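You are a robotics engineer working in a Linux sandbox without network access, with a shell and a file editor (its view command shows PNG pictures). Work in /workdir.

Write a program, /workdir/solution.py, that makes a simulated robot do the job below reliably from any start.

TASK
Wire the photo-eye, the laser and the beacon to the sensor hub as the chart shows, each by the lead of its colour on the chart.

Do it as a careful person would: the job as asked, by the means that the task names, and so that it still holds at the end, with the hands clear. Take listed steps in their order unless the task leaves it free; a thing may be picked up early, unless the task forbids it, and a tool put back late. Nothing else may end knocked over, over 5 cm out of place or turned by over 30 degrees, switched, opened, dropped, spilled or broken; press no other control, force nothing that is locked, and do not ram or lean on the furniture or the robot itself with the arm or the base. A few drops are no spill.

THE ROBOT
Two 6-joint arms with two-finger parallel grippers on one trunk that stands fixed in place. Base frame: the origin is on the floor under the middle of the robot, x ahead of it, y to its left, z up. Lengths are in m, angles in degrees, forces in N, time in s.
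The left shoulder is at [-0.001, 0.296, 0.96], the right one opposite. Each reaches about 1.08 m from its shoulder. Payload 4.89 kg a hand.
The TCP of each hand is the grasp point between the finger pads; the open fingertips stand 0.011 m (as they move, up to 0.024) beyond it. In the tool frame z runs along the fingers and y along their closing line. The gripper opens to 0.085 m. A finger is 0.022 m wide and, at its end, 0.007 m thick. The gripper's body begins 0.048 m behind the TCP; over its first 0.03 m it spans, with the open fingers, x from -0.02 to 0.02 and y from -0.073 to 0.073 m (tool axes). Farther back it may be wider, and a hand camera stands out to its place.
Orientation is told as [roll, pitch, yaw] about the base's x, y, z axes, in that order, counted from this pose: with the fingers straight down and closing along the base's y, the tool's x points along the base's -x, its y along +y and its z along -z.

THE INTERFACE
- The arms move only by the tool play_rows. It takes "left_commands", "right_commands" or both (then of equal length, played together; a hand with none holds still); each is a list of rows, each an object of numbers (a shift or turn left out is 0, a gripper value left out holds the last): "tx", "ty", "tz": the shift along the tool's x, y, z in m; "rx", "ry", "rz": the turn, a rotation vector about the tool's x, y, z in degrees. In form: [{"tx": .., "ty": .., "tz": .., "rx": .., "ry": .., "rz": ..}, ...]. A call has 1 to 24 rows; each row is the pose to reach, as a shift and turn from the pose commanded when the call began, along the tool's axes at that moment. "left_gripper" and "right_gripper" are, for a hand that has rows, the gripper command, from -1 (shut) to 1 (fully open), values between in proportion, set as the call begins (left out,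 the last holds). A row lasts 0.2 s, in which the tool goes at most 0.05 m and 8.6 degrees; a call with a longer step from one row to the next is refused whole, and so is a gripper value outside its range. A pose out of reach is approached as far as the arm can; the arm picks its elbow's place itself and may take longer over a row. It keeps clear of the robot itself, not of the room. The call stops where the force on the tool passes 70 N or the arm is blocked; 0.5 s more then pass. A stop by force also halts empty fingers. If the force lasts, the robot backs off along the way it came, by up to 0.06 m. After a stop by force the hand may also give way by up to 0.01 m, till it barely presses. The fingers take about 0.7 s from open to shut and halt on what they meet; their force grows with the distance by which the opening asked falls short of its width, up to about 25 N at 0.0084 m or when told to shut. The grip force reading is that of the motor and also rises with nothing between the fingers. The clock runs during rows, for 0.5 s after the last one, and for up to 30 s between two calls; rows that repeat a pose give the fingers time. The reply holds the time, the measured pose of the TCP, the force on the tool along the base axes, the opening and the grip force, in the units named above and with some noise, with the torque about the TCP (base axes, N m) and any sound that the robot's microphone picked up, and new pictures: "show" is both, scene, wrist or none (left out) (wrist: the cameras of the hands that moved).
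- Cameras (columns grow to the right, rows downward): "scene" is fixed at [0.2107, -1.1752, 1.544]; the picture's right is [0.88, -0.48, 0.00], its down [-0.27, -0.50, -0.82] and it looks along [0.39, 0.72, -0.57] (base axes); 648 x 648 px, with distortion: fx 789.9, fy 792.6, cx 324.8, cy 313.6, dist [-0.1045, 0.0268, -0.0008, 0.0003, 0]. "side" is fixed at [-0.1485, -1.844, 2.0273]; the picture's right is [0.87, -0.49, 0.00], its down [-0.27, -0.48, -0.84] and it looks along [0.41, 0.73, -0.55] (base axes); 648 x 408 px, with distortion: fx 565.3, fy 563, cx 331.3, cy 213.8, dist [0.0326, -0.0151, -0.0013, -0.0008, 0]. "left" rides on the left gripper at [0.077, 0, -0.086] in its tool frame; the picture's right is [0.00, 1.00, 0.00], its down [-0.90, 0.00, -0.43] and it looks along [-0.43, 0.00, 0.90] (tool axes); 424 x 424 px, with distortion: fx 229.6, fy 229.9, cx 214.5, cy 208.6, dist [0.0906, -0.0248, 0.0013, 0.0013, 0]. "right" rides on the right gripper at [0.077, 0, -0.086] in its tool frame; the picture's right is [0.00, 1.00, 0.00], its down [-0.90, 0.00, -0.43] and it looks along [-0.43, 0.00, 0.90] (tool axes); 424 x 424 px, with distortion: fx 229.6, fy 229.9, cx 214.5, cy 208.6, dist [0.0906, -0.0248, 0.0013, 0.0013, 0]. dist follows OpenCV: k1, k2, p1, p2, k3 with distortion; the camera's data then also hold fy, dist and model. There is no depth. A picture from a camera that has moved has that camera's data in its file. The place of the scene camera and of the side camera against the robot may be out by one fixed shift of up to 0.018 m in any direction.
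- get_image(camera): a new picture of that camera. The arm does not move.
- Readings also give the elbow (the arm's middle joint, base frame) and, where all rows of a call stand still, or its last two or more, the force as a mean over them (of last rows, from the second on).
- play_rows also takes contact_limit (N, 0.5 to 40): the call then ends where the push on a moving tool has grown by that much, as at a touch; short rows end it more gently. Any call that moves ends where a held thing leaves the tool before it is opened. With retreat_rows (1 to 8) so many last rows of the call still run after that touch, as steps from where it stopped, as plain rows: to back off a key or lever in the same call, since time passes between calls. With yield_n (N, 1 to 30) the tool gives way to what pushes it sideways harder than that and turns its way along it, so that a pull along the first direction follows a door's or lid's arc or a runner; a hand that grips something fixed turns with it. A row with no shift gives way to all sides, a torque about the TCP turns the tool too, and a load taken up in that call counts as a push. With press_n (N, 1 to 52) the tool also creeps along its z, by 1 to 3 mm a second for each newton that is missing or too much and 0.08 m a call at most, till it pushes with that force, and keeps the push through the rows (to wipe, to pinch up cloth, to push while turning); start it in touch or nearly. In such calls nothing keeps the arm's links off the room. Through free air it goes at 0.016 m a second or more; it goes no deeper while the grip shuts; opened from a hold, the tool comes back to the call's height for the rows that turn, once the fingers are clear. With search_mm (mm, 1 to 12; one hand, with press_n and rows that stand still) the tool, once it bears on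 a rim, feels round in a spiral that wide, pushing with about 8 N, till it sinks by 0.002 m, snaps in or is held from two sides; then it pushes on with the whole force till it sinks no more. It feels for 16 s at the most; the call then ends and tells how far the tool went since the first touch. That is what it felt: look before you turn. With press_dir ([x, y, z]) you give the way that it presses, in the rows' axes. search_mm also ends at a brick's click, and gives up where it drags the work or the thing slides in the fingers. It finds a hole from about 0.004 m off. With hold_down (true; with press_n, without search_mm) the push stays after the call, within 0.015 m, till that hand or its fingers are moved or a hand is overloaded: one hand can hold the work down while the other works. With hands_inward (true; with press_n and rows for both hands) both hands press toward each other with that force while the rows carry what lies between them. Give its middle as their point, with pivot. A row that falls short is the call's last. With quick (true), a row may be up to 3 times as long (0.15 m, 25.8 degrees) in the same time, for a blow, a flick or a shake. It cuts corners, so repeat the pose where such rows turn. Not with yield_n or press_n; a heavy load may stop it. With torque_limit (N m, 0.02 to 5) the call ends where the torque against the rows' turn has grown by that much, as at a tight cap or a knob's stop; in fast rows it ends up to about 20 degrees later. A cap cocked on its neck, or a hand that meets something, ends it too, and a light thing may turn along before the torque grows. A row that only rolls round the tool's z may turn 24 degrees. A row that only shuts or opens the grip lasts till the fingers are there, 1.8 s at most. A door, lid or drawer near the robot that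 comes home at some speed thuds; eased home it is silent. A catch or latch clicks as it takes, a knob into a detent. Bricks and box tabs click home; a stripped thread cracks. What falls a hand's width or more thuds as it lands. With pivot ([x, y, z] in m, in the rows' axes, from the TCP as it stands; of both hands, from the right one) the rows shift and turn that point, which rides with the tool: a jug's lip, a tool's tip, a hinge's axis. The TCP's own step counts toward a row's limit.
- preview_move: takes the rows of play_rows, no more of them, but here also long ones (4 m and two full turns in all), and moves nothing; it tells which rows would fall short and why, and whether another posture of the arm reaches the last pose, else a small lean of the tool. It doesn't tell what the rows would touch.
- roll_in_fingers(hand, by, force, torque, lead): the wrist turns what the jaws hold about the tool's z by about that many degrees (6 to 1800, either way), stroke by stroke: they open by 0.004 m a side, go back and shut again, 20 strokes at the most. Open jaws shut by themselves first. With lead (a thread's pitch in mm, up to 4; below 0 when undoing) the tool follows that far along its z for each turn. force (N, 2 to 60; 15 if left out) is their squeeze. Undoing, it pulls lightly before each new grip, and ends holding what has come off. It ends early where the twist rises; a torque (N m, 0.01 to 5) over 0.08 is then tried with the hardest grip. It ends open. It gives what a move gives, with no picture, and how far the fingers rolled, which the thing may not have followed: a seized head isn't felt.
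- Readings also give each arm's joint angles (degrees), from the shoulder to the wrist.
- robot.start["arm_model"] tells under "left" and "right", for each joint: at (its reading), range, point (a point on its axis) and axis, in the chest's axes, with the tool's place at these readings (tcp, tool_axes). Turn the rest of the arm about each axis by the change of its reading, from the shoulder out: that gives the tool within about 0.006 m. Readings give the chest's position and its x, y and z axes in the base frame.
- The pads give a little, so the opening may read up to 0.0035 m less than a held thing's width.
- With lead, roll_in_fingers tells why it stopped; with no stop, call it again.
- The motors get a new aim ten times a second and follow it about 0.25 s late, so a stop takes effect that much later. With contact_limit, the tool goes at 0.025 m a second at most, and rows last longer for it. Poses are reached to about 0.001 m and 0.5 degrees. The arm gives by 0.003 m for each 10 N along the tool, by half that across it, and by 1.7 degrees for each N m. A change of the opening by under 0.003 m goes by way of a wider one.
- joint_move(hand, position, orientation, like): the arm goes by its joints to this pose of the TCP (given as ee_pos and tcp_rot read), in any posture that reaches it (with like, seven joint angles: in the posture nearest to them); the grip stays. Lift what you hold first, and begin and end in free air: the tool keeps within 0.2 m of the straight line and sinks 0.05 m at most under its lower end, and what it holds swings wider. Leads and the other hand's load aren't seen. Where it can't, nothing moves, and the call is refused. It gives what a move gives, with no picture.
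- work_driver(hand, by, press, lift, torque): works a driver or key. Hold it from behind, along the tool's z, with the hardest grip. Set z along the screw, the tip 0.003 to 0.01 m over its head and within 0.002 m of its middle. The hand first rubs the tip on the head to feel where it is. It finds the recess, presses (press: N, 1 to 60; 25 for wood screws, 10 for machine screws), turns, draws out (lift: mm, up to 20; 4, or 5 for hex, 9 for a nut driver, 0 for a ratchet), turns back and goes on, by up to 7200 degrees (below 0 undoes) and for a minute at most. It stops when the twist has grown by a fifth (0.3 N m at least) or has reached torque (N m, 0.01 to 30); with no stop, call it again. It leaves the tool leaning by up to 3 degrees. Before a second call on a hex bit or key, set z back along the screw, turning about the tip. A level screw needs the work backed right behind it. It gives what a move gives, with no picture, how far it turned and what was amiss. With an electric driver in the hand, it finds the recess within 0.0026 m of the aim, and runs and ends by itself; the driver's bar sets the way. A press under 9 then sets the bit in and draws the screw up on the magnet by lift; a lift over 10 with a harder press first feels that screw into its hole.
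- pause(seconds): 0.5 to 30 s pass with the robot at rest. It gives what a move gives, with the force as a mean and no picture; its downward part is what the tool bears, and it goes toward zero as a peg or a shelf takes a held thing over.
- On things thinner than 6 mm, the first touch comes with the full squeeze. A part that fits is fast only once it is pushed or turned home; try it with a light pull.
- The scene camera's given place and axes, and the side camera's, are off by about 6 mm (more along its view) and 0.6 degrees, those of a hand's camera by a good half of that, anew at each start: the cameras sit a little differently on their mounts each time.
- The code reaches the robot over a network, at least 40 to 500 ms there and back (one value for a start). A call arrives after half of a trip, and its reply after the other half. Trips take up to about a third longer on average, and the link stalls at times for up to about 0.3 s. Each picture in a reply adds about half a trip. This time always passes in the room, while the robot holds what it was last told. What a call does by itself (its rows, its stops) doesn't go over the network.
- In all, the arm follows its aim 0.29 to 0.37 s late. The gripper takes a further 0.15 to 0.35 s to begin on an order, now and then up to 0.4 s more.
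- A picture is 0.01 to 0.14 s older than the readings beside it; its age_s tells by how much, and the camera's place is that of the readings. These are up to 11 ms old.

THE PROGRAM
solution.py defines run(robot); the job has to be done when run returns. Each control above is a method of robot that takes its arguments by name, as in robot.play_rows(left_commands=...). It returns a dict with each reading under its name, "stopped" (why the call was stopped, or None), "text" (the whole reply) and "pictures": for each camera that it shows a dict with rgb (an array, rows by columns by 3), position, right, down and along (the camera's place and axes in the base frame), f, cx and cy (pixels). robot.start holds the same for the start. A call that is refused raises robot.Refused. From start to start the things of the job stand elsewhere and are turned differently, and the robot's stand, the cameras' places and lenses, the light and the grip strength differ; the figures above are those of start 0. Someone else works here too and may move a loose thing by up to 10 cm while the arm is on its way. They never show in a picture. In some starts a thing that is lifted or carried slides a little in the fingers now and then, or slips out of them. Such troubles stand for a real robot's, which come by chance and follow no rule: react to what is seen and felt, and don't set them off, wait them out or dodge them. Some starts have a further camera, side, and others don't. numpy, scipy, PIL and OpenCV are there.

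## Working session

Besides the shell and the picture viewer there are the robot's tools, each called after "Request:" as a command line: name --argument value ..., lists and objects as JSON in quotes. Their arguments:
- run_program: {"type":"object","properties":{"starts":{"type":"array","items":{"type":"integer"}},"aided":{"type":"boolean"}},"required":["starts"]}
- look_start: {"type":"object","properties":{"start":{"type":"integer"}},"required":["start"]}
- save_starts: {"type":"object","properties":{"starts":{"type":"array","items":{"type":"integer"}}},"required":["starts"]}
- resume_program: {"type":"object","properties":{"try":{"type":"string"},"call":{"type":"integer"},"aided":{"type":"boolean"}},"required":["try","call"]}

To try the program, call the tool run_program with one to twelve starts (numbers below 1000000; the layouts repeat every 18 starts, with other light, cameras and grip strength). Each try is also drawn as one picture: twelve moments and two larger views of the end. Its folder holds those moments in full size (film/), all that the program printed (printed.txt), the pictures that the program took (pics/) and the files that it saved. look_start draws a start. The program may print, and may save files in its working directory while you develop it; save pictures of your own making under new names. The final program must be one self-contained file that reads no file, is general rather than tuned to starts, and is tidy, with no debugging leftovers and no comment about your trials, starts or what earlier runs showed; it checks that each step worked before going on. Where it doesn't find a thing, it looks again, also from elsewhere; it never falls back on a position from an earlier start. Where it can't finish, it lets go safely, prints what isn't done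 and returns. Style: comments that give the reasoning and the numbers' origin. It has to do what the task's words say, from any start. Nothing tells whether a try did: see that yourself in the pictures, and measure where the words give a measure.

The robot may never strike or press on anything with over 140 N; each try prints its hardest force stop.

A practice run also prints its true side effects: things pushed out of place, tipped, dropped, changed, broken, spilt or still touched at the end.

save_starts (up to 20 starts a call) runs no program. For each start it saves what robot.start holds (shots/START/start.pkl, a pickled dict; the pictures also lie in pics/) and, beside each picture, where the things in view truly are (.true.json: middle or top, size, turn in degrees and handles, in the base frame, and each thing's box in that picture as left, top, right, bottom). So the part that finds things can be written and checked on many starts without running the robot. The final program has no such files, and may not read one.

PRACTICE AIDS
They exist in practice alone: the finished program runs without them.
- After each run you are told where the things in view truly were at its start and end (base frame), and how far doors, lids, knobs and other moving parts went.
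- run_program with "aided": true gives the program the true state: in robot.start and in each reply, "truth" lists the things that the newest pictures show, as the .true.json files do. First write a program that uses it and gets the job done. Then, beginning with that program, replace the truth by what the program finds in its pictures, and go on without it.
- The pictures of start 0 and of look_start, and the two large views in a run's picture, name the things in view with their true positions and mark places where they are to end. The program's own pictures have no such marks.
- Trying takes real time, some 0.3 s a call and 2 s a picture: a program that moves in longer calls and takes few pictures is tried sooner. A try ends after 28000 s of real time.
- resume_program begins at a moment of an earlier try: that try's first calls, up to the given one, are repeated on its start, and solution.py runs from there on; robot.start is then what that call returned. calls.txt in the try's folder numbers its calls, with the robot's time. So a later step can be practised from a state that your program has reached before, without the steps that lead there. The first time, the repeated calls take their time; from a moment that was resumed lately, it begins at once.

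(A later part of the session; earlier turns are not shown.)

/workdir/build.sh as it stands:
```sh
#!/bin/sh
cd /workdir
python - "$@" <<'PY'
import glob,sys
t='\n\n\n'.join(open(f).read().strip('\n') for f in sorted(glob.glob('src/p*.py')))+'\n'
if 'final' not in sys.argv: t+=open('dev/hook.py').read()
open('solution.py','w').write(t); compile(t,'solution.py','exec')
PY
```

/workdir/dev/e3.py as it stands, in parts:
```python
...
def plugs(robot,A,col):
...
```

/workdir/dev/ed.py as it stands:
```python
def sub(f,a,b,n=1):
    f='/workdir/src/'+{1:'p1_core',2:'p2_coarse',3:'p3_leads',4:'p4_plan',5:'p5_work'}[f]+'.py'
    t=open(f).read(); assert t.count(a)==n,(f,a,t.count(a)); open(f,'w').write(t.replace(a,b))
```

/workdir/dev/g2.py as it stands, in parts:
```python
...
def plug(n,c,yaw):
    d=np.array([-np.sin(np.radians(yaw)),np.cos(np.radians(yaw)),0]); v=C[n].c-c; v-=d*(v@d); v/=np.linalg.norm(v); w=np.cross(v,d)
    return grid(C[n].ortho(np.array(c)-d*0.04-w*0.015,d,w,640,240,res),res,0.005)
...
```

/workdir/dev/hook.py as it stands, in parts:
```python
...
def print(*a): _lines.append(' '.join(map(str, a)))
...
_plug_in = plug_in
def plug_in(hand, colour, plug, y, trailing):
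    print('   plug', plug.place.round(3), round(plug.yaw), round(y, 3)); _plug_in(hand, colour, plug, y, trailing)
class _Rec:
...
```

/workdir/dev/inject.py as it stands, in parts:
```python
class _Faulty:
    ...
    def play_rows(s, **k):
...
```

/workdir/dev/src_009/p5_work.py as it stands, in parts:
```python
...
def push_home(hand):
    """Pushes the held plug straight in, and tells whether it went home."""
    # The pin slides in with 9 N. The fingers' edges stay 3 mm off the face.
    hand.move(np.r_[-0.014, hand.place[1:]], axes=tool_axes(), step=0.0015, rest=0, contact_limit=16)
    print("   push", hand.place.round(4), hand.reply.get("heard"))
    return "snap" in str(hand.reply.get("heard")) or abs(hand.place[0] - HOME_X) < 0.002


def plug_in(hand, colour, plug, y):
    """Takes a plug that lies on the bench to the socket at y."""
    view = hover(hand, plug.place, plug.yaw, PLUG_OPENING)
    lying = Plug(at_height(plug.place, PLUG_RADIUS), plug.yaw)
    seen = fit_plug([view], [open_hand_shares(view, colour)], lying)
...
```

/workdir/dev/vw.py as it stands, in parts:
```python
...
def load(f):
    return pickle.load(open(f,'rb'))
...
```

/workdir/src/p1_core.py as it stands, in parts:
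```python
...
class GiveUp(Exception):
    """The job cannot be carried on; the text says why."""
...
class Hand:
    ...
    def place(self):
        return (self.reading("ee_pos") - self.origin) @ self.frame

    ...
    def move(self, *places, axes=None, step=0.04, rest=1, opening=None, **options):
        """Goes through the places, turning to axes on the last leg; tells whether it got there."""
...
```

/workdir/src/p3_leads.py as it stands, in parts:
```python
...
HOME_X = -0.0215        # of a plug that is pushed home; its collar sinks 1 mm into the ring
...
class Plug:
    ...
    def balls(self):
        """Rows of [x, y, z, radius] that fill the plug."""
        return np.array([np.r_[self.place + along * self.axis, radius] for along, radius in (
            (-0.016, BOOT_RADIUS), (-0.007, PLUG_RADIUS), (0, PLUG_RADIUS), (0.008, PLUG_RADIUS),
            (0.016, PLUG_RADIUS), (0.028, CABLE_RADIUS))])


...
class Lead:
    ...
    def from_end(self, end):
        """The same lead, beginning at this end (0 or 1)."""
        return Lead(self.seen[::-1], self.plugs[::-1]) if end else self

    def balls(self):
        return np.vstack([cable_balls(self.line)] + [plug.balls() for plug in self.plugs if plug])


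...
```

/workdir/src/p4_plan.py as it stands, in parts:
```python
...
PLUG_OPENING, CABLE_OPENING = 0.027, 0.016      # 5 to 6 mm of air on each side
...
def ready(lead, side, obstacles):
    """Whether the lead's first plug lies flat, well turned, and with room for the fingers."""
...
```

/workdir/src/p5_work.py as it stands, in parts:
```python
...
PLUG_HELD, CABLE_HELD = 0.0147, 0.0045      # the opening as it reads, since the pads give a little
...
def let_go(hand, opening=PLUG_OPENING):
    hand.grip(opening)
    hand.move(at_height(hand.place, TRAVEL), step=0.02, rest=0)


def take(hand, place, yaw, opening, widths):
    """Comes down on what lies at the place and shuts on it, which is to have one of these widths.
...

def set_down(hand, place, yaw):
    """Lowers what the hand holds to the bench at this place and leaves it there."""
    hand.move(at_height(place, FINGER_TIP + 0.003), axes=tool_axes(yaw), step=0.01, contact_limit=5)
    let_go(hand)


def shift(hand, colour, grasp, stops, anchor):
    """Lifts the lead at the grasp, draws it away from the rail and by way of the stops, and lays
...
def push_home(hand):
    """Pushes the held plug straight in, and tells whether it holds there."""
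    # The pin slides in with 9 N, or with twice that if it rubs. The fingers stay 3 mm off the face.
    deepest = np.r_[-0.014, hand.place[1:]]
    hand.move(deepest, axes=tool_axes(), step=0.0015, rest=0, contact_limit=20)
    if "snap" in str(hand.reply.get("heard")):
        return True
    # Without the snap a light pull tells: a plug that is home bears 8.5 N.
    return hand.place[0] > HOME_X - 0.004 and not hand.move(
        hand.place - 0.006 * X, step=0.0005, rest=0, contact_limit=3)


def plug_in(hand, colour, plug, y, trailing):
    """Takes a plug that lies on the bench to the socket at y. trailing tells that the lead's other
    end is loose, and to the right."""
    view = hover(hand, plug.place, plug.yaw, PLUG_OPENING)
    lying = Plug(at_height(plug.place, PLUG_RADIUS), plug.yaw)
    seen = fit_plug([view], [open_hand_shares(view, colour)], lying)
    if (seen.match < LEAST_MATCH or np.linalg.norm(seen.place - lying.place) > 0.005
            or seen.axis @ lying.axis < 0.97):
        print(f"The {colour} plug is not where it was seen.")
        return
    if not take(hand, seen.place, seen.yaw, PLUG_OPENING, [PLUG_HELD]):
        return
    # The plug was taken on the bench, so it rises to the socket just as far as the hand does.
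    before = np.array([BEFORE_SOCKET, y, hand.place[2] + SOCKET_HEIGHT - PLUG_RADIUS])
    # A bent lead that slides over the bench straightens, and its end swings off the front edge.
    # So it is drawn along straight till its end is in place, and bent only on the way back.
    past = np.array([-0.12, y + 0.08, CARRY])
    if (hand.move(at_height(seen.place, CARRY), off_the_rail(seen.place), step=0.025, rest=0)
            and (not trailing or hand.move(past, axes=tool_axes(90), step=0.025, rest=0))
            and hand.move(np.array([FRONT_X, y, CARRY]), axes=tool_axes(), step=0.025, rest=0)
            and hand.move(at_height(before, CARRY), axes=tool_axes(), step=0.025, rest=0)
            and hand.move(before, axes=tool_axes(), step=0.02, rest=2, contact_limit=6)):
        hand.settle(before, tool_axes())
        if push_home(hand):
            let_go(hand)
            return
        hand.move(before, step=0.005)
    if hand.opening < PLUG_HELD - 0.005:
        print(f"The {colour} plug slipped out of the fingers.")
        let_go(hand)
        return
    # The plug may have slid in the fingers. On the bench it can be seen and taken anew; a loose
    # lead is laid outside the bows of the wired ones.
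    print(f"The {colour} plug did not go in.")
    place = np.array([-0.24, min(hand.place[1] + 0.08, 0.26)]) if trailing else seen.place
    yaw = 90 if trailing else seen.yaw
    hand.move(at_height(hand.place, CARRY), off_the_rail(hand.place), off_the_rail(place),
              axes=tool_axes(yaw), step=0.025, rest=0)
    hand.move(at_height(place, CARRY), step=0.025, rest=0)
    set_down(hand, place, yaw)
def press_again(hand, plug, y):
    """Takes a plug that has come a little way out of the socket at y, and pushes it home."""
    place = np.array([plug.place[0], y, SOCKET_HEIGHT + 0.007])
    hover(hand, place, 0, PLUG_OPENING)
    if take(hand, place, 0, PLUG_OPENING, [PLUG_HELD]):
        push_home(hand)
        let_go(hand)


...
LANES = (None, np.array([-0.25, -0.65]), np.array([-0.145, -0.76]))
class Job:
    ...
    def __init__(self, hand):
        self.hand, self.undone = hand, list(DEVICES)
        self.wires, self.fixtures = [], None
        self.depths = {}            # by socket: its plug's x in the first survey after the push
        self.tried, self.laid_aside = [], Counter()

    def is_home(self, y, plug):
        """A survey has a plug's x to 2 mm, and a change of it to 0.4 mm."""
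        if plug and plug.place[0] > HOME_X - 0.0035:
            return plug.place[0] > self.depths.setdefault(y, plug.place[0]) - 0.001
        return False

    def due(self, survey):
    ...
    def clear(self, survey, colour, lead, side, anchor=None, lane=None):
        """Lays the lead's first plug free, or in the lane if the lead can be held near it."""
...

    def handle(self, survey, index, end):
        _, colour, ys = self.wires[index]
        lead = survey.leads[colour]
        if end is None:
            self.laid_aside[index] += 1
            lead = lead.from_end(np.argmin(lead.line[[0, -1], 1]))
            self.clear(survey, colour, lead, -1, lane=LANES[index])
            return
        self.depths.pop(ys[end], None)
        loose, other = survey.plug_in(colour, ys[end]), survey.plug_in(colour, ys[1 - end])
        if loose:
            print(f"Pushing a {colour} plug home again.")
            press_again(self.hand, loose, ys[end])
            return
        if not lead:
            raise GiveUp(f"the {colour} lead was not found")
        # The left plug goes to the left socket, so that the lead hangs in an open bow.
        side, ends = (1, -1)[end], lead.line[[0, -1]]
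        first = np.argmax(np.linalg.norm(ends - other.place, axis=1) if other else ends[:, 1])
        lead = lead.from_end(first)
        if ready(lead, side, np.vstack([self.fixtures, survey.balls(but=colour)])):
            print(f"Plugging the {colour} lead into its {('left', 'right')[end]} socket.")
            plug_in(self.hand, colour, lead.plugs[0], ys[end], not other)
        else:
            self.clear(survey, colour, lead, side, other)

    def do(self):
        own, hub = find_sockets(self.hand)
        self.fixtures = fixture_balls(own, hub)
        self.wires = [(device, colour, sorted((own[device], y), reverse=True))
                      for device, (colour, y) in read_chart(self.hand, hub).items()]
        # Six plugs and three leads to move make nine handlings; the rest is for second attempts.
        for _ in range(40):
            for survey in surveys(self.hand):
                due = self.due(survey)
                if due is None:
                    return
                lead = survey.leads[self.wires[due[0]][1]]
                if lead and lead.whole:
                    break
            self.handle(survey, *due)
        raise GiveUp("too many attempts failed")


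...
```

Request:
run_program --starts '[252,253,254,255,256,257,258,259,260,261,262,263]'

```text
start 252: the program ran to its end; ended at 781 s after 288 calls; force stops 0; side effects: none; picture: runs/012_start252/film.png
truly, at the start (base frame, m): yellow lead middle [0.711, -0.235, 0.724]; yellow plug middle [0.747, -0.013, 0.727], turned -9.0 degrees; yellow plug middle [0.667, -0.454, 0.727], turned 167.0 degrees; green lead middle [0.688, -0.344, 0.723]; green plug middle [0.649, -0.126, 0.727], turned 7.0 degrees; green plug middle [0.725, -0.562, 0.727], turned -176.0 degrees; orange lead middle [0.795, -0.385, 0.723]; orange plug middle [0.793, -0.161, 0.727], turned 1.0 degrees; orange plug middle [0.798, -0.608, 0.727], turned -179.0 degrees
truly, at the end (base frame, m): yellow lead middle [0.715, -0.191, 0.743]; yellow plug middle [0.814, -0.065, 0.766], turned -90.0 degrees; yellow plug middle [0.814, -0.327, 0.766], turned -91.0 degrees; green lead middle [0.713, -0.285, 0.744]; green plug middle [0.814, -0.165, 0.766], turned -90.0 degrees; green plug middle [0.814, -0.417, 0.766], turned -90.0 degrees; orange lead middle [0.717, -0.414, 0.748]; orange plug middle [0.814, -0.283, 0.766], turned -90.0 degrees; orange plug middle [0.814, -0.555, 0.766], turned -90.0 degrees; folded orange t-shirt middle [0.773, 0.204, 0.751], turned -89.0 degrees; folded yellow t-shirt middle [0.77, 0.208, 0.73], turned -91.0 degrees
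Mog Moo Moo Ply Mog Ply Plg Plg Plo Plo [All three devices are wired.]

start 253: the program ran to its end; ended at 510 s after 235 calls; force stops 0; side effects: none; picture: runs/012_start253/film.png
truly, at the start (base frame, m): yellow lead middle [0.628, -0.258, 0.723]; yellow plug middle [0.654, -0.035, 0.727], turned -7.0 degrees; yellow plug middle [0.61, -0.481, 0.727], turned 178.0 degrees; green lead middle [0.619, -0.266, 0.724]; green plug middle [0.589, -0.044, 0.727], turned 5.0 degrees; green plug middle [0.662, -0.486, 0.727], turned -165.0 degrees; orange lead middle [0.734, -0.266, 0.723]; orange plug middle [0.744, -0.043, 0.727], turned -2.0 degrees; orange plug middle [0.724, -0.49, 0.727], turned 178.0 degrees
truly, at the end (base frame, m): yellow lead middle [0.665, -0.14, 0.743]; yellow plug middle [0.764, -0.015, 0.766], turned -90.0 degrees; yellow plug middle [0.764, -0.277, 0.766], turned -91.0 degrees; green lead middle [0.663, -0.235, 0.744]; green plug middle [0.764, -0.115, 0.766], turned -90.0 degrees; green plug middle [0.764, -0.367, 0.766], turned -90.0 degrees; orange lead middle [0.667, -0.364, 0.747]; orange plug middle [0.764, -0.233, 0.766], turned -90.0 degrees; orange plug middle [0.764, -0.505, 0.766], turned -90.0 degrees; folded orange t-shirt middle [0.723, 0.254, 0.751], turned -89.0 degrees; folded yellow t-shirt middle [0.72, 0.258, 0.73], turned -91.0 degrees
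Mog Moo Ply Ply Plg Plg Plo Plo [All three devices are wired.]

start 254: the program ran to its end; ended at 778 s after 310 calls; force stops 0; side effects: none; picture: runs/012_start254/film.png
truly, at the start (base frame, m): yellow lead middle [0.699, -0.204, 0.724]; yellow plug middle [0.711, 0.019, 0.727], turned -2.0 degrees; yellow plug middle [0.689, -0.427, 0.727], turned -180.0 degrees; green lead middle [0.646, -0.303, 0.723]; green plug middle [0.642, -0.079, 0.727], turned 1.0 degrees; green plug middle [0.65, -0.527, 0.727], turned -179.0 degrees; orange lead middle [0.716, -0.352, 0.724]; orange plug middle [0.727, -0.13, 0.728], turned -5.0 degrees; orange plug middle [0.709, -0.575, 0.727], turned 179.0 degrees
truly, at the end (base frame, m): yellow lead middle [0.665, -0.145, 0.741]; yellow plug middle [0.764, -0.015, 0.766], turned -89.0 degrees; yellow plug middle [0.764, -0.278, 0.765], turned -90.0 degrees; green lead middle [0.663, -0.235, 0.739]; green plug middle [0.763, -0.115, 0.765], turned -89.0 degrees; green plug middle [0.763, -0.368, 0.764], turned -89.0 degrees; orange lead middle [0.667, -0.363, 0.745]; orange plug middle [0.764, -0.233, 0.766], turned -90.0 degrees; orange plug middle [0.764, -0.505, 0.765], turned -90.0 degrees; folded orange t-shirt middle [0.723, 0.254, 0.751], turned -89.0 degrees; folded yellow t-shirt middle [0.72, 0.258, 0.73], turned -91.0 degrees
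Mog Moo Ply Moo Moo Ply Plg Plg Plo Plo [All three devices are wired.]

start 255: the program ran to its end; ended at 600 s after 264 calls; force stops 0; side effects: none; picture: runs/012_start255/film.png
truly, at the start (base frame, m): yellow lead middle [0.698, -0.244, 0.723]; yellow plug middle [0.716, -0.024, 0.727], turned -11.0 degrees; yellow plug middle [0.696, -0.465, 0.727], turned 179.0 degrees; green lead middle [0.624, -0.319, 0.723]; green plug middle [0.617, -0.095, 0.727], turned 2.0 degrees; green plug middle [0.631, -0.542, 0.727], turned -178.0 degrees; orange lead middle [0.758, -0.371, 0.726]; orange plug middle [0.742, -0.148, 0.727], turned -176.0 degrees; orange plug middle [0.754, -0.595, 0.727], turned -4.0 degrees
truly, at the end (base frame, m): yellow lead middle [0.665, -0.14, 0.743]; yellow plug middle [0.764, -0.015, 0.766], turned -90.0 degrees; yellow plug middle [0.764, -0.278, 0.766], turned -90.0 degrees; green lead middle [0.663, -0.235, 0.743]; green plug middle [0.764, -0.115, 0.766], turned -90.0 degrees; green plug middle [0.764, -0.367, 0.765], turned -90.0 degrees; orange lead middle [0.667, -0.373, 0.75]; orange plug middle [0.764, -0.233, 0.766], turned 90.0 degrees; orange plug middle [0.763, -0.505, 0.765], turned 90.0 degrees; folded orange t-shirt middle [0.723, 0.254, 0.751], turned -89.0 degrees; folded yellow t-shirt middle [0.72, 0.258, 0.73], turned -91.0 degrees
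Mog Moo Moy Ply Ply Plg Plg Plo Plo [All three devices are wired.]

start 256: the program ran to its end; ended at 562 s after 254 calls; force stops 0; side effects: none; picture: runs/012_start256/film.png
truly, at the start (base frame, m): yellow lead middle [0.707, -0.189, 0.723]; yellow plug middle [0.709, 0.035, 0.727], turned 0.0 degrees; yellow plug middle [0.706, -0.413, 0.727], turned 180.0 degrees; green lead middle [0.66, -0.365, 0.723]; green plug middle [0.644, -0.141, 0.727], turned 4.0 degrees; green plug middle [0.675, -0.588, 0.727], turned -176.0 degrees; orange lead middle [0.752, -0.343, 0.723]; orange plug middle [0.75, -0.119, 0.727], turned 0.0 degrees; orange plug middle [0.753, -0.567, 0.727], turned -180.0 degrees; folded orange t-shirt middle [0.723, 0.254, 0.751], turned -89.0 degrees; folded yellow t-shirt middle [0.72, 0.258, 0.73], turned -91.0 degrees
truly, at the end (base frame, m): yellow lead middle [0.665, -0.14, 0.743]; yellow plug middle [0.764, -0.015, 0.766], turned -90.0 degrees; yellow plug middle [0.764, -0.277, 0.766], turned -90.0 degrees; green lead middle [0.663, -0.235, 0.744]; green plug middle [0.764, -0.115, 0.766], turned -90.0 degrees; green plug middle [0.764, -0.368, 0.766], turned -90.0 degrees; orange lead middle [0.667, -0.373, 0.753]; orange plug middle [0.764, -0.233, 0.766], turned 90.0 degrees; orange plug middle [0.764, -0.505, 0.766], turned 90.0 degrees; folded orange t-shirt middle [0.723, 0.254, 0.751], turned -89.0 degrees; folded yellow t-shirt middle [0.72, 0.258, 0.73], turned -91.0 degrees
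Mog Moo Moo Ply Ply Plg Plg Plo Plo [All three devices are wired.]

start 257: the program ran to its end; ended at 590 s after 252 calls; force stops 0; side effects: none; picture: runs/012_start257/film.png
truly, at the start (base frame, m): yellow lead middle [0.683, -0.178, 0.723]; yellow plug middle [0.683, 0.046, 0.727], turned 0.0 degrees; yellow plug middle [0.674, -0.401, 0.727], turned 176.0 degrees; green lead middle [0.633, -0.241, 0.723]; green plug middle [0.634, -0.017, 0.727], turned -2.0 degrees; green plug middle [0.633, -0.464, 0.727], turned -180.0 degrees; orange lead middle [0.679, -0.304, 0.724]; orange plug middle [0.654, -0.087, 0.727], turned -5.0 degrees; orange plug middle [0.727, -0.521, 0.727], turned -173.0 degrees; folded orange t-shirt middle [0.723, 0.254, 0.751], turned -89.0 degrees; folded yellow t-shirt middle [0.72, 0.257, 0.73], turned -91.0 degrees
truly, at the end (base frame, m): yellow lead middle [0.665, -0.14, 0.742]; yellow plug middle [0.764, -0.015, 0.766], turned -90.0 degrees; yellow plug middle [0.764, -0.278, 0.766], turned -90.0 degrees; green lead middle [0.663, -0.235, 0.743]; green plug middle [0.764, -0.115, 0.766], turned -90.0 degrees; green plug middle [0.764, -0.368, 0.766], turned -90.0 degrees; orange lead middle [0.666, -0.364, 0.747]; orange plug middle [0.764, -0.233, 0.766], turned -90.0 degrees; orange plug middle [0.764, -0.505, 0.766], turned -90.0 degrees; folded orange t-shirt middle [0.723, 0.254, 0.751], turned -89.0 degrees; folded yellow t-shirt middle [0.72, 0.257, 0.73], turned -91.0 degrees
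Mog Moo Moo Ply Ply Plg Plg Plo Plo [All three devices are wired.]

start 258: the program ran to its end; ended at 827 s after 326 calls; force stops 0; side effects: none; picture: runs/012_start258/film.png
truly, at the start (base frame, m): yellow lead middle [0.64, -0.221, 0.724]; yellow plug middle [0.699, -0.005, 0.727], turned -13.0 degrees; yellow plug middle [0.591, -0.44, 0.727], turned 171.0 degrees; green lead middle [0.638, -0.351, 0.723]; green plug middle [0.606, -0.132, 0.727], turned 3.0 degrees; green plug middle [0.675, -0.57, 0.727], turned -171.0 degrees; orange lead middle [0.716, -0.327, 0.723]; orange plug middle [0.705, -0.104, 0.727], turned 3.0 degrees; orange plug middle [0.727, -0.551, 0.727], turned -177.0 degrees
truly, at the end (base frame, m): yellow lead middle [0.666, -0.142, 0.742]; yellow plug middle [0.764, -0.015, 0.766], turned -89.0 degrees; yellow plug middle [0.764, -0.278, 0.766], turned -90.0 degrees; green lead middle [0.664, -0.235, 0.742]; green plug middle [0.764, -0.115, 0.766], turned -90.0 degrees; green plug middle [0.764, -0.368, 0.766], turned -90.0 degrees; orange lead middle [0.667, -0.364, 0.746]; orange plug middle [0.764, -0.233, 0.766], turned -90.0 degrees; orange plug middle [0.764, -0.505, 0.766], turned -90.0 degrees; folded orange t-shirt middle [0.723, 0.254, 0.751], turned -89.0 degrees; folded yellow t-shirt middle [0.72, 0.257, 0.73], turned -91.0 degrees
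Mog Moo Moo Ply Mog Moo Ply Plg Plg Plo Plo [All three devices are wired.]

start 259: the program ran to its end; ended at 612 s after 270 calls; force stops 0; side effects: none; picture: runs/012_start259/film.png
truly, at the start (base frame, m): yellow lead middle [0.636, -0.186, 0.723]; yellow plug middle [0.618, 0.036, 0.727], turned 5.0 degrees; yellow plug middle [0.655, -0.409, 0.727], turned -175.0 degrees; green lead middle [0.617, -0.312, 0.723]; green plug middle [0.603, -0.088, 0.727], turned 4.0 degrees; green plug middle [0.63, -0.535, 0.727], turned -176.0 degrees; orange lead middle [0.685, -0.305, 0.723]; orange plug middle [0.671, -0.082, 0.727], turned 4.0 degrees; orange plug middle [0.7, -0.529, 0.727], turned -176.0 degrees; folded orange t-shirt middle [0.673, 0.254, 0.751], turned -89.0 degrees; folded yellow t-shirt middle [0.67, 0.257, 0.73], turned -91.0 degrees
truly, at the end (base frame, m): yellow lead middle [0.615, -0.141, 0.743]; yellow plug middle [0.714, -0.015, 0.766], turned -90.0 degrees; yellow plug middle [0.714, -0.278, 0.766], turned -90.0 degrees; green lead middle [0.613, -0.235, 0.743]; green plug middle [0.714, -0.115, 0.766], turned -90.0 degrees; green plug middle [0.714, -0.368, 0.766], turned -90.0 degrees; orange lead middle [0.618, -0.374, 0.753]; orange plug middle [0.714, -0.233, 0.766], turned 90.0 degrees; orange plug middle [0.713, -0.505, 0.766], turned 89.0 degrees; folded orange t-shirt middle [0.673, 0.254, 0.751], turned -89.0 degrees; folded yellow t-shirt middle [0.67, 0.257, 0.73], turned -91.0 degrees
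Mog Moo Moo Ply Ply Plg Plg Plo Moo Plo [All three devices are wired.]

start 260: the program ran to its end; ended at 549 s after 247 calls; force stops 0; side effects: none; picture: runs/012_start260/film.png
truly, at the start (base frame, m): yellow lead middle [0.645, -0.258, 0.724]; yellow plug middle [0.683, -0.037, 0.727], turned -6.0 degrees; yellow plug middle [0.61, -0.479, 0.727], turned 176.0 degrees; green lead middle [0.636, -0.339, 0.723]; green plug middle [0.593, -0.12, 0.727], turned 20.0 degrees; green plug middle [0.641, -0.561, 0.727], turned 175.0 degrees; orange lead middle [0.743, -0.259, 0.723]; orange plug middle [0.743, -0.036, 0.727], turned 0.0 degrees; orange plug middle [0.742, -0.483, 0.727], turned 180.0 degrees
truly, at the end (base frame, m): yellow lead middle [0.665, -0.14, 0.743]; yellow plug middle [0.764, -0.015, 0.766], turned -90.0 degrees; yellow plug middle [0.764, -0.277, 0.766], turned -90.0 degrees; green lead middle [0.663, -0.248, 0.747]; green plug middle [0.763, -0.115, 0.765], turned 91.0 degrees; green plug middle [0.764, -0.367, 0.766], turned 90.0 degrees; orange lead middle [0.666, -0.363, 0.748]; orange plug middle [0.764, -0.233, 0.766], turned -90.0 degrees; orange plug middle [0.764, -0.505, 0.766], turned -90.0 degrees; folded orange t-shirt middle [0.723, 0.254, 0.751], turned -89.0 degrees; folded yellow t-shirt middle [0.72, 0.258, 0.73], turned -91.0 degrees
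Mog Moo Ply Mog Ply Plg Plg Plo Plo [All three devices are wired.]

start 261: the program ran to its end; ended at 804 s after 311 calls; force stops 0; side effects: none; picture: runs/012_start261/film.png
truly, at the start (base frame, m): yellow lead middle [0.752, -0.263, 0.726]; yellow plug middle [0.729, -0.044, 0.727], turned 14.0 degrees; yellow plug middle [0.704, -0.474, 0.727], turned 153.0 degrees; green lead middle [0.619, -0.294, 0.723]; green plug middle [0.626, -0.07, 0.727], turned -2.0 degrees; green plug middle [0.612, -0.517, 0.727], turned 178.0 degrees; orange lead middle [0.754, -0.331, 0.725]; orange plug middle [0.756, -0.108, 0.727], turned 0.0 degrees; orange plug middle [0.717, -0.548, 0.727], turned 161.0 degrees; folded orange t-shirt middle [0.723, 0.204, 0.751], turned -89.0 degrees; folded yellow t-shirt middle [0.72, 0.207, 0.73], turned -91.0 degrees
truly, at the end (base frame, m): yellow lead middle [0.665, -0.191, 0.742]; yellow plug middle [0.764, -0.065, 0.766], turned -90.0 degrees; yellow plug middle [0.764, -0.328, 0.766], turned -90.0 degrees; green lead middle [0.663, -0.285, 0.743]; green plug middle [0.764, -0.165, 0.766], turned -90.0 degrees; green plug middle [0.764, -0.418, 0.766], turned -90.0 degrees; orange lead middle [0.667, -0.414, 0.747]; orange plug middle [0.764, -0.283, 0.766], turned -90.0 degrees; orange plug middle [0.764, -0.555, 0.766], turned -90.0 degrees; folded orange t-shirt middle [0.723, 0.204, 0.751], turned -89.0 degrees; folded yellow t-shirt middle [0.72, 0.207, 0.73], turned -91.0 degrees
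Mog Moo Moo Ply Moo Ply Plg Plg Plo Plo [All three devices are wired.]

start 262: the program ran to its end; ended at 601 s after 277 calls; force stops 0; side effects: none; picture: runs/012_start262/film.png
truly, at the start (base frame, m): yellow lead middle [0.666, -0.212, 0.724]; yellow plug middle [0.688, 0.01, 0.727], turned -2.0 degrees; yellow plug middle [0.615, -0.429, 0.727], turned 163.0 degrees; green lead middle [0.647, -0.239, 0.723]; green plug middle [0.616, -0.02, 0.727], turned 4.0 degrees; green plug middle [0.683, -0.457, 0.727], turned -178.0 degrees; orange lead middle [0.742, -0.258, 0.723]; orange plug middle [0.749, -0.034, 0.727], turned -2.0 degrees; orange plug middle [0.735, -0.481, 0.727], turned 178.0 degrees; folded orange t-shirt middle [0.723, 0.254, 0.751], turned -89.0 degrees; folded yellow t-shirt middle [0.72, 0.257, 0.73], turned -91.0 degrees
truly, at the end (base frame, m): yellow lead middle [0.667, -0.148, 0.747]; yellow plug middle [0.764, -0.016, 0.766], turned 89.0 degrees; yellow plug middle [0.764, -0.278, 0.766], turned -90.0 degrees; green lead middle [0.663, -0.235, 0.743]; green plug middle [0.764, -0.115, 0.766], turned -90.0 degrees; green plug middle [0.764, -0.368, 0.766], turned -90.0 degrees; orange lead middle [0.667, -0.364, 0.746]; orange plug middle [0.764, -0.233, 0.766], turned -90.0 degrees; orange plug middle [0.763, -0.505, 0.766], turned -90.0 degrees; folded orange t-shirt middle [0.723, 0.254, 0.751], turned -89.0 degrees; folded yellow t-shirt middle [0.72, 0.257, 0.73], turned -91.0 degrees
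Mog Moo Ply Mog Moo Ply Plg Plg Plo Plo [All three devices are wired.]

start 263: the program ran to its end; ended at 673 s after 256 calls; force stops 0; side effects: none; picture: runs/012_start263/film.png
truly, at the start (base frame, m): yellow lead middle [0.624, -0.246, 0.723]; yellow plug middle [0.636, -0.023, 0.727], turned -3.0 degrees; yellow plug middle [0.613, -0.47, 0.727], turned 177.0 degrees; green lead middle [0.656, -0.358, 0.723]; green plug middle [0.637, -0.135, 0.727], turned 5.0 degrees; green plug middle [0.676, -0.581, 0.727], turned -175.0 degrees; orange lead middle [0.747, -0.271, 0.723]; orange plug middle [0.745, -0.047, 0.727], turned 1.0 degrees; orange plug middle [0.749, -0.495, 0.727], turned -179.0 degrees; folded orange t-shirt middle [0.723, 0.254, 0.751], turned -89.0 degrees; folded yellow t-shirt middle [0.72, 0.258, 0.73], turned -91.0 degrees
truly, at the end (base frame, m): yellow lead middle [0.665, -0.141, 0.742]; yellow plug middle [0.764, -0.015, 0.766], turned -90.0 degrees; yellow plug middle [0.764, -0.277, 0.766], turned -90.0 degrees; green lead middle [0.663, -0.235, 0.743]; green plug middle [0.764, -0.115, 0.766], turned -90.0 degrees; green plug middle [0.764, -0.367, 0.766], turned -90.0 degrees; orange lead middle [0.666, -0.363, 0.747]; orange plug middle [0.764, -0.233, 0.766], turned -90.0 degrees; orange plug middle [0.764, -0.505, 0.766], turned -90.0 degrees; folded orange t-shirt middle [0.723, 0.254, 0.751], turned -89.0 degrees; folded yellow t-shirt middle [0.72, 0.258, 0.73], turned -91.0 degrees
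Mog Moo Ply Mog Ply Plg Plg Plo Plo [All three devices are wired.]
```

```bash
cd /workdir && cat runs/012_start254/full.txt | cut -c1-150; cat runs/012_start*/full.txt | grep push | awk '{print $2, $NF, $(NF-1)}' | sort | uniq -c
```

```text
55 5 y:0.468 g:0.462 o:0.469
Moving the green lead.
   shift 0.011 [-0.13  -0.262  0.007] -87 0.027 0.04 [-0.25  -0.639]
121 5 y:0.470 g:0.408! o:0.472
Moving the orange lead.
   shift 0.011 [-0.071 -0.308  0.007] -90 0.027 0.04 [-0.145 -0.748]
189 5 y:0.466! g:0.408! o:0.340!
203 7 y:0.466 g:0.462 o:0.479
Plugging the yellow lead into its left socket.
   plug [-0.093 -0.163  0.007] 85 0.245
   push True [-0.0224  0.2459  0.0623] snap
264 5 y:0.489 g:0.412! o:0.480! -22.8
273 7 y:0.489 g:0.467 o:0.483! -22.8
295 12 y:0.487 g:0.465 o:0.476 -22.8
Moving the orange lead.
   shift 0.068 [-0.134 -0.23   0.003] 86 0.01 0.16 [-0.105 -0.26 ]
350 5 y:0.492 g:0.410! o:0.240! -22.4
364 7 y:0.492 g:0.466 o:0.232! -22.4
385 12 y:0.491 g:0.464 o:0.244! -22.4
Moving the orange lead.
   shift 0.011 [-0.106 -0.313  0.007] -83 0.027 0.04 [-0.145 -0.748]
458 5 y:0.468 g:0.410! o:0.340! -22.4
Plugging the yellow lead into its right socket.
   plug [-0.121 -0.125  0.007] -83 -0.017
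   push True [-0.0219 -0.0166  0.0615] snap
516 5 y:0.494 g:0.410! o:0.344! -22.6 -22.6
525 7 y:0.494 g:0.468 o:0.472 -22.6 -22.6
Plugging the green lead into its left socket.
   plug [-0.154 -0.219  0.007] 64 0.145
   push True [-0.0234  0.146   0.0604] snap
586 5 y:0.493 g:0.472 o:0.340! -22.5 -21.8 -22.2
Plugging the green lead into its right socket.
   plug [-0.165 -0.205  0.008] -82 -0.107
   push True [-0.0199 -0.1067  0.0608] snap
642 5 y:0.502 g:0.490 o:0.338! -22.2 -22.2 -22.4 -21.8
657 7 y:0.502 g:0.473 o:0.468 -22.2 -22.2 -22.4 -21.8
Plugging the orange lead into its left socket.
   plug [-0.131 -0.311  0.007] 90 0.028
   push True [-0.0205  0.0282  0.0611] snap
720 5 y:0.488 g:0.474 o:0.472 -22.3 -22.4 -22.5 -22.2 -22.5
Plugging the orange lead into its right socket.
   plug [-0.109 -0.312  0.007] -64 -0.245
   push True [-0.0204 -0.244   0.0618] snap
777 5 y:0.475 g:0.474 o:0.476 -22.3 -22.4 -22.4 -21.9 -22.4 -21.9
All three devices are wired.
      2 True snap 0.0604]
      1 True snap 0.0608]
      3 True snap 0.0611]
      1 True snap 0.0612]
      1 True snap 0.0613]
      1 True snap 0.0614]
      5 True snap 0.0615]
      4 True snap 0.0616]
      2 True snap 0.0617]
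      6 True snap 0.0618]
      6 True snap 0.0619]
      2 True snap 0.0621]
      2 True snap 0.0622]
      5 True snap 0.0623]
      4 True snap 0.0624]
      1 True snap 0.0625]
      5 True snap 0.0626]
      3 True snap 0.0627]
      1 True snap 0.0628]
      1 True snap 0.0629]
      1 True snap 0.0631]
     15 True snap ]
```

View /workdir/runs/012_start254/film.png

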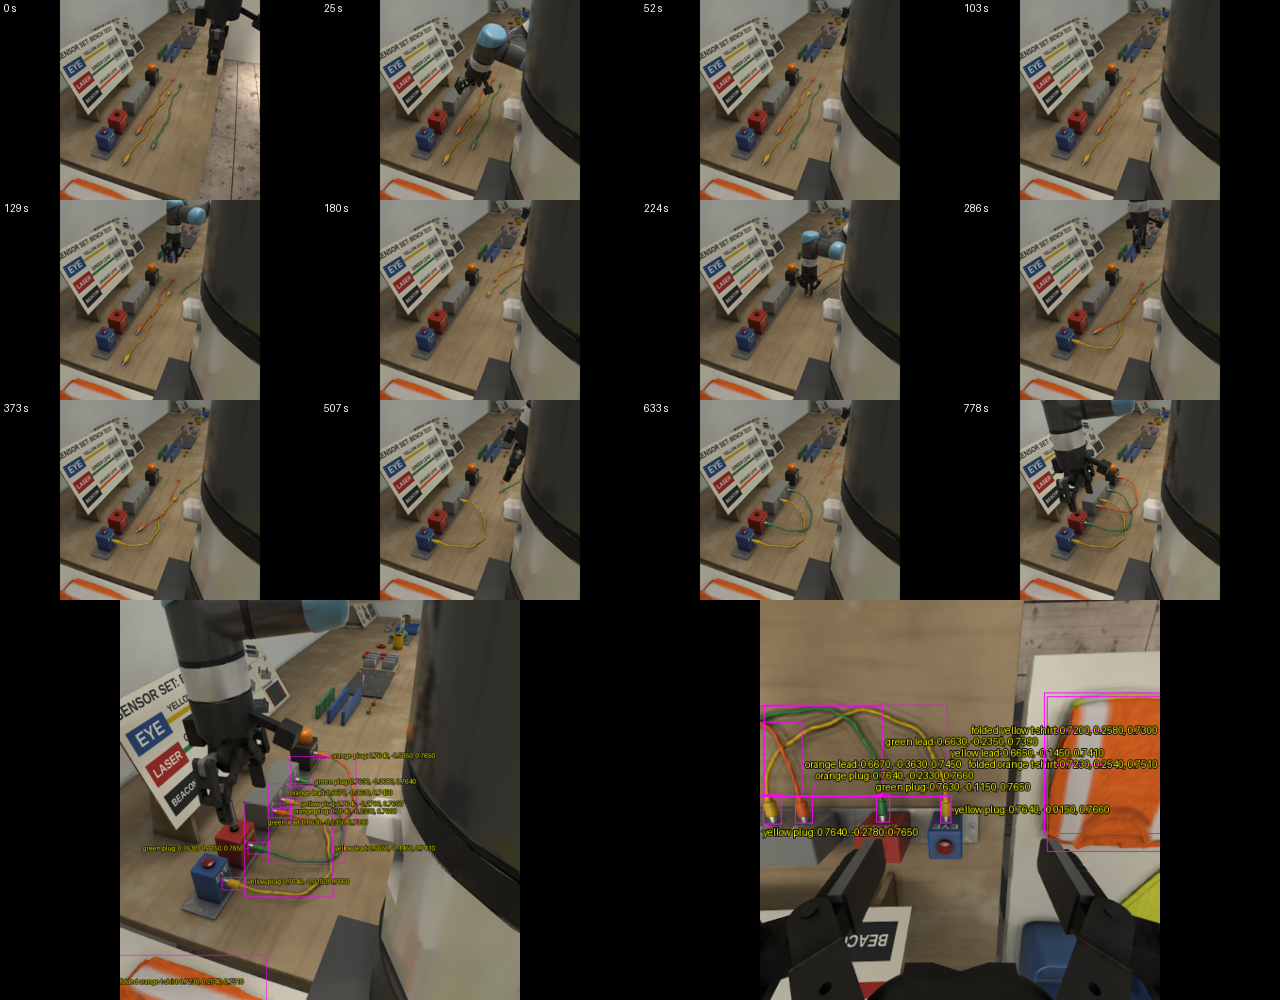

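```bash
cd /workdir && grep -n "contact_limit.*20\|snap" runs/012_start253/calls.txt | head -3 | cut -c1-200; sed -n '100,112p' runs/012_start253/calls.txt | cut -c1-160
python - <<'EOF'
import pickle
log=pickle.load(open('runs/012_start253/log.pkl','rb'))
for i,(n,k,o) in enumerate(log):
    if k.get('contact_limit')==20: print(i,len(k['right_commands']),o['time'],o['right_ee_pos'],o['right_wrist_force'],o.get('heard'),(o['stopped'] or '')[:60])
EOF
```

```text
100 226.2 s play_rows
101 226.2 s get_image
102 233.2 s play_rows
103 233.3 s get_image
104 234.3 s play_rows
105 239.2 s play_rows
106 241.6 s play_rows
107 244.0 s play_rows
108 245.7 s play_rows
109 248.7 s play_rows
110 249.9 s play_rows
111 252.7 s play_rows
112 257.6 s play_rows
89 20 210.3 [0.7605, -0.0149, 0.7833] [-16.1, -3.2, 4.2] snap 
112 20 257.6 [0.7588, -0.2773, 0.7834] [-1.0, 0.4, 0.5] snap stopped in row 20 (right hand): the force on the tool change
142 19 323.3 [0.7574, -0.1148, 0.783] [-0.9, -0.1, -0.6] snap stopped in row 19 (right hand): the force on the tool change
167 20 373.2 [0.7587, -0.3676, 0.783] [-20.3, -2.0, 1.9] snap 
198 20 442.6 [0.7599, -0.2324, 0.7823] [-13.8, 0.0, 5.8] snap 
223 20 494.2 [0.7574, -0.5049, 0.7824] [-2.6, -0.5, -0.5] snap stopped in row 20 (right hand): the force on the tool change
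```

```bash
cd /workdir && sed -n '86,91p' runs/012_start253/calls.txt; cat > solution.py <<'EOF'
import numpy as np
def run(robot):
    def go(d, n=3, **k):
        r = robot.play_rows(right_commands=[dict(tx=-d)] * n, **k)
        return r
    x0 = robot.start['right_ee_pos'][0]
    def show(tag, r): print(tag, round((r['right_ee_pos'][0] - x0) * 1000 - 43, 1), r['right_wrist_force'][0], r.get('heard') or '', 'STOP' if r['stopped'] else '', end=' | ')
    show('a', go(0.008))
    for k in range(16):
        r = go(0.001, 2); r2 = robot.pause(seconds=0.5); r2['heard'] = r.get('heard') or r2.get('heard'); show('+', r2)
        if r2['heard']: break
        if k in (7, 10):
            r = robot.play_rows(right_commands=[dict(tx=0.0005 * (i + 1)) for i in range(12)], contact_limit=3); show('pull', r)
            show('back', go(r2['right_ee_pos'][0] - r['right_ee_pos'][0]))
    r = robot.play_rows(right_commands=[dict(tx=0.0005 * (i + 1)) for i in range(12)], contact_limit=3); show('pull', r)
    print()
EOF
```

```text
86 203.2 s play_rows
87 204.4 s play_rows
88 205.6 s play_rows
89 210.3 s play_rows
90 212.7 s play_rows
91 214.3 s play_rows
```

Request:
resume_program --try "012_start253" --call 88 --aided true

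```text
start 253: the program ran to its end; ended at 251 s after 38 calls; force stops 0; side effects: yellow sensor lead a is still touched; picture: runs/013_start253/film.png
truly, at the start (base frame, m): yellow lead middle [0.628, -0.258, 0.723]; yellow plug middle [0.654, -0.035, 0.727], turned -7.0 degrees; yellow plug middle [0.61, -0.481, 0.727], turned 178.0 degrees; green lead middle [0.619, -0.266, 0.724]; green plug middle [0.589, -0.044, 0.727], turned 5.0 degrees; green plug middle [0.662, -0.486, 0.727], turned -165.0 degrees; orange lead middle [0.734, -0.266, 0.723]; orange plug middle [0.744, -0.043, 0.727], turned -2.0 degrees; orange plug middle [0.724, -0.49, 0.727], turned 178.0 degrees
truly, at the end (base frame, m): yellow lead middle [0.632, -0.148, 0.733]; yellow plug middle [0.758, -0.015, 0.766], turned -90.0 degrees; yellow plug middle [0.62, -0.361, 0.728], turned -167.0 degrees; green lead middle [0.528, -0.674, 0.723]; green plug middle [0.523, -0.45, 0.728], turned 4.0 degrees; green plug middle [0.529, -0.899, 0.727], turned -180.0 degrees; orange lead middle [0.658, -0.789, 0.723]; orange plug middle [0.704, -0.57, 0.728], turned -13.0 degrees; orange plug middle [0.637, -1.012, 0.728], turned -179.0 degrees; folded orange t-shirt middle [0.723, 0.254, 0.751], turned -89.0 degrees; folded yellow t-shirt middle [0.72, 0.258, 0.73], turned -91.0 degrees
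a -35.0 -0.7   | + -34.5 -0.4   | + -34.1 -0.1   | + -32.5 0.2   | + -31.4 -0.3   | + -30.6 0.0   | + -29.5 -0.5   | + -28.9 -1.2   | + -28.4 -2.1   | pull -33.9 0.3   | back -29.2 -0.5   | + -28.3 -1.7   | + -27.0 -4.1   | + -26.5 -4.0   | pull -26.5 -1.4  STOP | back -26.6 1.4   | + -26.6 -1.9   | + -26.4 -5.1   | + -25.2 -5.8   | + -24.7 -7.4   | + -24.5 -7.7   | pull -24.6 0.3  STOP |
```

```bash
cd /workdir && python - <<'EOF'
import glob,numpy as np
dr=[];lo=[]
for f in glob.glob('runs/01[02]_*/full.txt'):
    best={}
    for l in open(f):
        if l[0].isdigit():
            v=[float(w) for w in l.split()[5:]]
            for i,x in enumerate(v):
                best[i]=max(best.get(i,-99),x); dr.append(best[i]-x); lo.append(x)
dr=np.array(dr); print(len(dr),np.percentile(dr,[50,90,99,100]),np.percentile(lo,[0,1,50,99,100]))
EOF
cd dev && python - <<'EOF'
from ed import sub
sub(5,'''    """Pushes the held plug straight in, and tells whether it holds there."""''','''    """Pushes the held plug straight in, and tells whether it was heard to snap home."""''')
sub(5,'''    if "snap" in str(hand.reply.get("heard")):
        return True
    # Without the snap a light pull tells: a plug that is home bears 8.5 N.
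    return hand.place[0] > HOME_X - 0.004 and not hand.move(
''','''    return "snap" in str(hand.reply.get("heard"))


def sticks(hand):
    """Whether the held plug may be left in its socket: a pin that is half in bears a 4 N pull."""
    return hand.place[0] > HOME_X - 0.004 and not hand.move(
''')
sub(5,'''    """Takes a plug that lies on the bench to the socket at y. trailing tells that the lead's other
    end is loose, and to the right."""''','''    """Takes a plug that lies on the bench to the socket at y, and tells whether it snapped home.
    trailing tells that the lead's other end is loose, and to the right."""''')
sub(5,'''        print(f"The {colour} plug is not where it was seen.")
        return
    if not take(hand, seen.place, seen.yaw, PLUG_OPENING, [PLUG_HELD]):
        return
''','''        print(f"The {colour} plug is not where it was seen.")
        return False
    if not take(hand, seen.place, seen.yaw, PLUG_OPENING, [PLUG_HELD]):
        return False
''')
sub(5,'''        if push_home(hand):
            let_go(hand)
            return
''','''        snapped = push_home(hand)
        if snapped or sticks(hand):
            let_go(hand)
            return snapped
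''')
sub(5,'''        print(f"The {colour} plug slipped out of the fingers.")
        let_go(hand)
        return
''','''        print(f"The {colour} plug slipped out of the fingers.")
        let_go(hand)
        return False
''')
sub(5,'''    set_down(hand, place, yaw)


def press_again(hand, plug, y):
    """Takes a plug that has come a little way out of the socket at y, and pushes it home."""
''','''    set_down(hand, place, yaw)
    return False


def press_again(hand, plug, y):
    """Takes a plug that may not be home in the socket at y and pushes it; tells whether it did."""
''')
sub(5,'''    if take(hand, place, 0, PLUG_OPENING, [PLUG_HELD]):
        push_home(hand)
        let_go(hand)
''','''    if not take(hand, place, 0, PLUG_OPENING, [PLUG_HELD]):
        return False
    # A plug that was home after all gives no snap, so here the next survey has to tell.
    push_home(hand)
    let_go(hand)
    return True
''')
sub(5,'''        self.depths = {}            # by socket: its plug's x in the first survey after the push
''','''        self.depths = {}    # by socket whose plug was pushed home: the x that it is to keep
''')
sub(5,'''        """A survey has a plug's x to 2 mm, and a change of it to 0.4 mm."""
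        if plug and plug.place[0] > HOME_X - 0.0035:
            return plug.place[0] > self.depths.setdefault(y, plug.place[0]) - 0.001
        return False
''','''        """Whether the plug was pushed home, and has not come out again by more than the 1.5 mm
        within which surveys agree."""
        if not plug or y not in self.depths:
            return False
        self.depths[y] = max(self.depths[y], plug.place[0])
        return plug.place[0] > self.depths[y] - 0.0015
''')
t=open('/workdir/src/p5_work.py').read()
a=t.index('    def handle(self'); b=t.index('    def do(self')
t=t[:a]+'''    def lay_aside(self, survey, index):
        colour = self.wires[index][1]
        lead = survey.leads[colour]
        self.laid_aside[index] += 1
        right_end = np.argmin(lead.line[[0, -1], 1])
        self.clear(survey, colour, lead.from_end(right_end), -1, lane=LANES[index])

    def connect(self, survey, index, end):
        """Does what is next needed to plug this end in; tells whether it is now pushed home."""
        _, colour, ys = self.wires[index]
        lead = survey.leads[colour]
        loose, other = survey.plug_in(colour, ys[end]), survey.plug_in(colour, ys[1 - end])
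        if loose:
            print(f"Pushing a {colour} plug home again.")
            return press_again(self.hand, loose, ys[end])
        if not lead:
            raise GiveUp(f"the {colour} lead was not found")
        # The left plug goes to the left socket, so that the lead hangs in an open bow.
        side, ends = (1, -1)[end], lead.line[[0, -1]]
        first = np.argmax(np.linalg.norm(ends - other.place, axis=1) if other else ends[:, 1])
        lead = lead.from_end(first)
        if ready(lead, side, np.vstack([self.fixtures, survey.balls(but=colour)])):
            print(f"Plugging the {colour} lead into its {('left', 'right')[end]} socket.")
            return plug_in(self.hand, colour, lead.plugs[0], ys[end], not other)
        self.clear(survey, colour, lead, side, other)
        return False

    def handle(self, survey, index, end):
        if end is None:
            self.lay_aside(survey, index)
            return
        y = self.wires[index][2][end]
        self.depths.pop(y, None)
        if self.connect(survey, index, end):
            # The work frame is good to 2 mm.
            self.depths[y] = HOME_X - 0.002

'''+t[b:]
open('/workdir/src/p5_work.py','w').write(t)
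h=open('/workdir/dev/hook.py').read()
open('/workdir/dev/hook.py','w').write(h.replace("round(y, 3)); _plug_in(","round(y, 3)); return _plug_in("))
EOF
cat /workdir/dev/inject.py
```

```text
742 [0.  0.4 0.7 0.9] [-23.5   -23.2   -22.    -20.841 -20.6  ]


class _Faulty:
    """Test only: drops or offsets what is carried."""
    def __init__(s, r):
        s._r = r; s.start = s.last = r.start; s.Refused = r.Refused; s.bias = None; s.n = 0
        s.rng = np.random.default_rng(int(r.start['pictures']['right']['rgb'].sum()))
    def __getattr__(s, n): return getattr(s._r, n)
    def play_rows(s, **k):
        L = s.last; rows = k.get('right_commands')
        if 'right_gripper' in k: s.bias = None
        held = rows and 'right_gripper' not in k and L['right_opening'] < 0.02 and L['right_gripper_force'] > 10
        u = s.rng.random()
        if held and L['right_ee_pos'][2] > 0.81 and s.n < 4 and u < 0.12:
            s.n += 1; k['right_commands'] = rows[:1 + s.rng.integers(len(rows))]; s._r.play_rows(**k)
            s._r.play_rows(right_commands=[{}] * 4, right_gripper=-0.3)
            o = s._r.play_rows(right_commands=[{}] * 4, right_gripper=-1); o['stopped'] = 'what it held left the tool'
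            print('DROP'); s.bias = None
        else:
            if held and s.bias is None and k.get('contact_limit') == 6 and s.rng.random() < 0.25:
                b = np.array([s.rng.uniform(-0.006, 0.006), 0, s.rng.uniform(0.002, 0.007) * s.rng.choice([-1, 1])]); s.bias = b
                k['right_commands'] = [dict(r, tx=r['tx'] - b[0], tz=r['tz'] - b[2]) for r in rows]; print('SLIDE', *(b[[0, 2]] * 1000).round().astype(int))
            o = s._r.play_rows(**k)
        if s.bias is not None: o['right_ee_pos'] = list(np.array(o['right_ee_pos']) - s.bias)
        s.last = o; return o
_run2 = run
def run(robot): _run2(_Faulty(robot))
```

```bash
cd /workdir && cat > dev/weak.py <<'EOF'


class _Weak:
    """Test only: first pushes stop early; the third lead's carry is refused."""
    def __init__(s, r): s._r = r; s.start = r.start; s.Refused = r.Refused; s.n = 0
    def __getattr__(s, n): return getattr(s._r, n)
    def play_rows(s, **k):
        if k.get('contact_limit') == 20 and len(k['right_commands']) > 10:
            s.n += 1; k['contact_limit'] = (3, 5, 6, 7, 8, 4, 20)[min(s.n - 1, 6)]
        if s.n >= 5 and k.get('contact_limit') == 6 and s.held and not getattr(s, 'done', 0):
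            s.done = 1; k['right_commands'] = [dict(tx=0.5)]
        if 'right_gripper' in k: s.held = k['right_gripper'] == -1
        return s._r.play_rows(**k)
_run2 = run
def run(robot): _run2(_Weak(robot))
EOF
./build.sh && cat dev/weak.py >> solution.py
```

```text
(no output)
```

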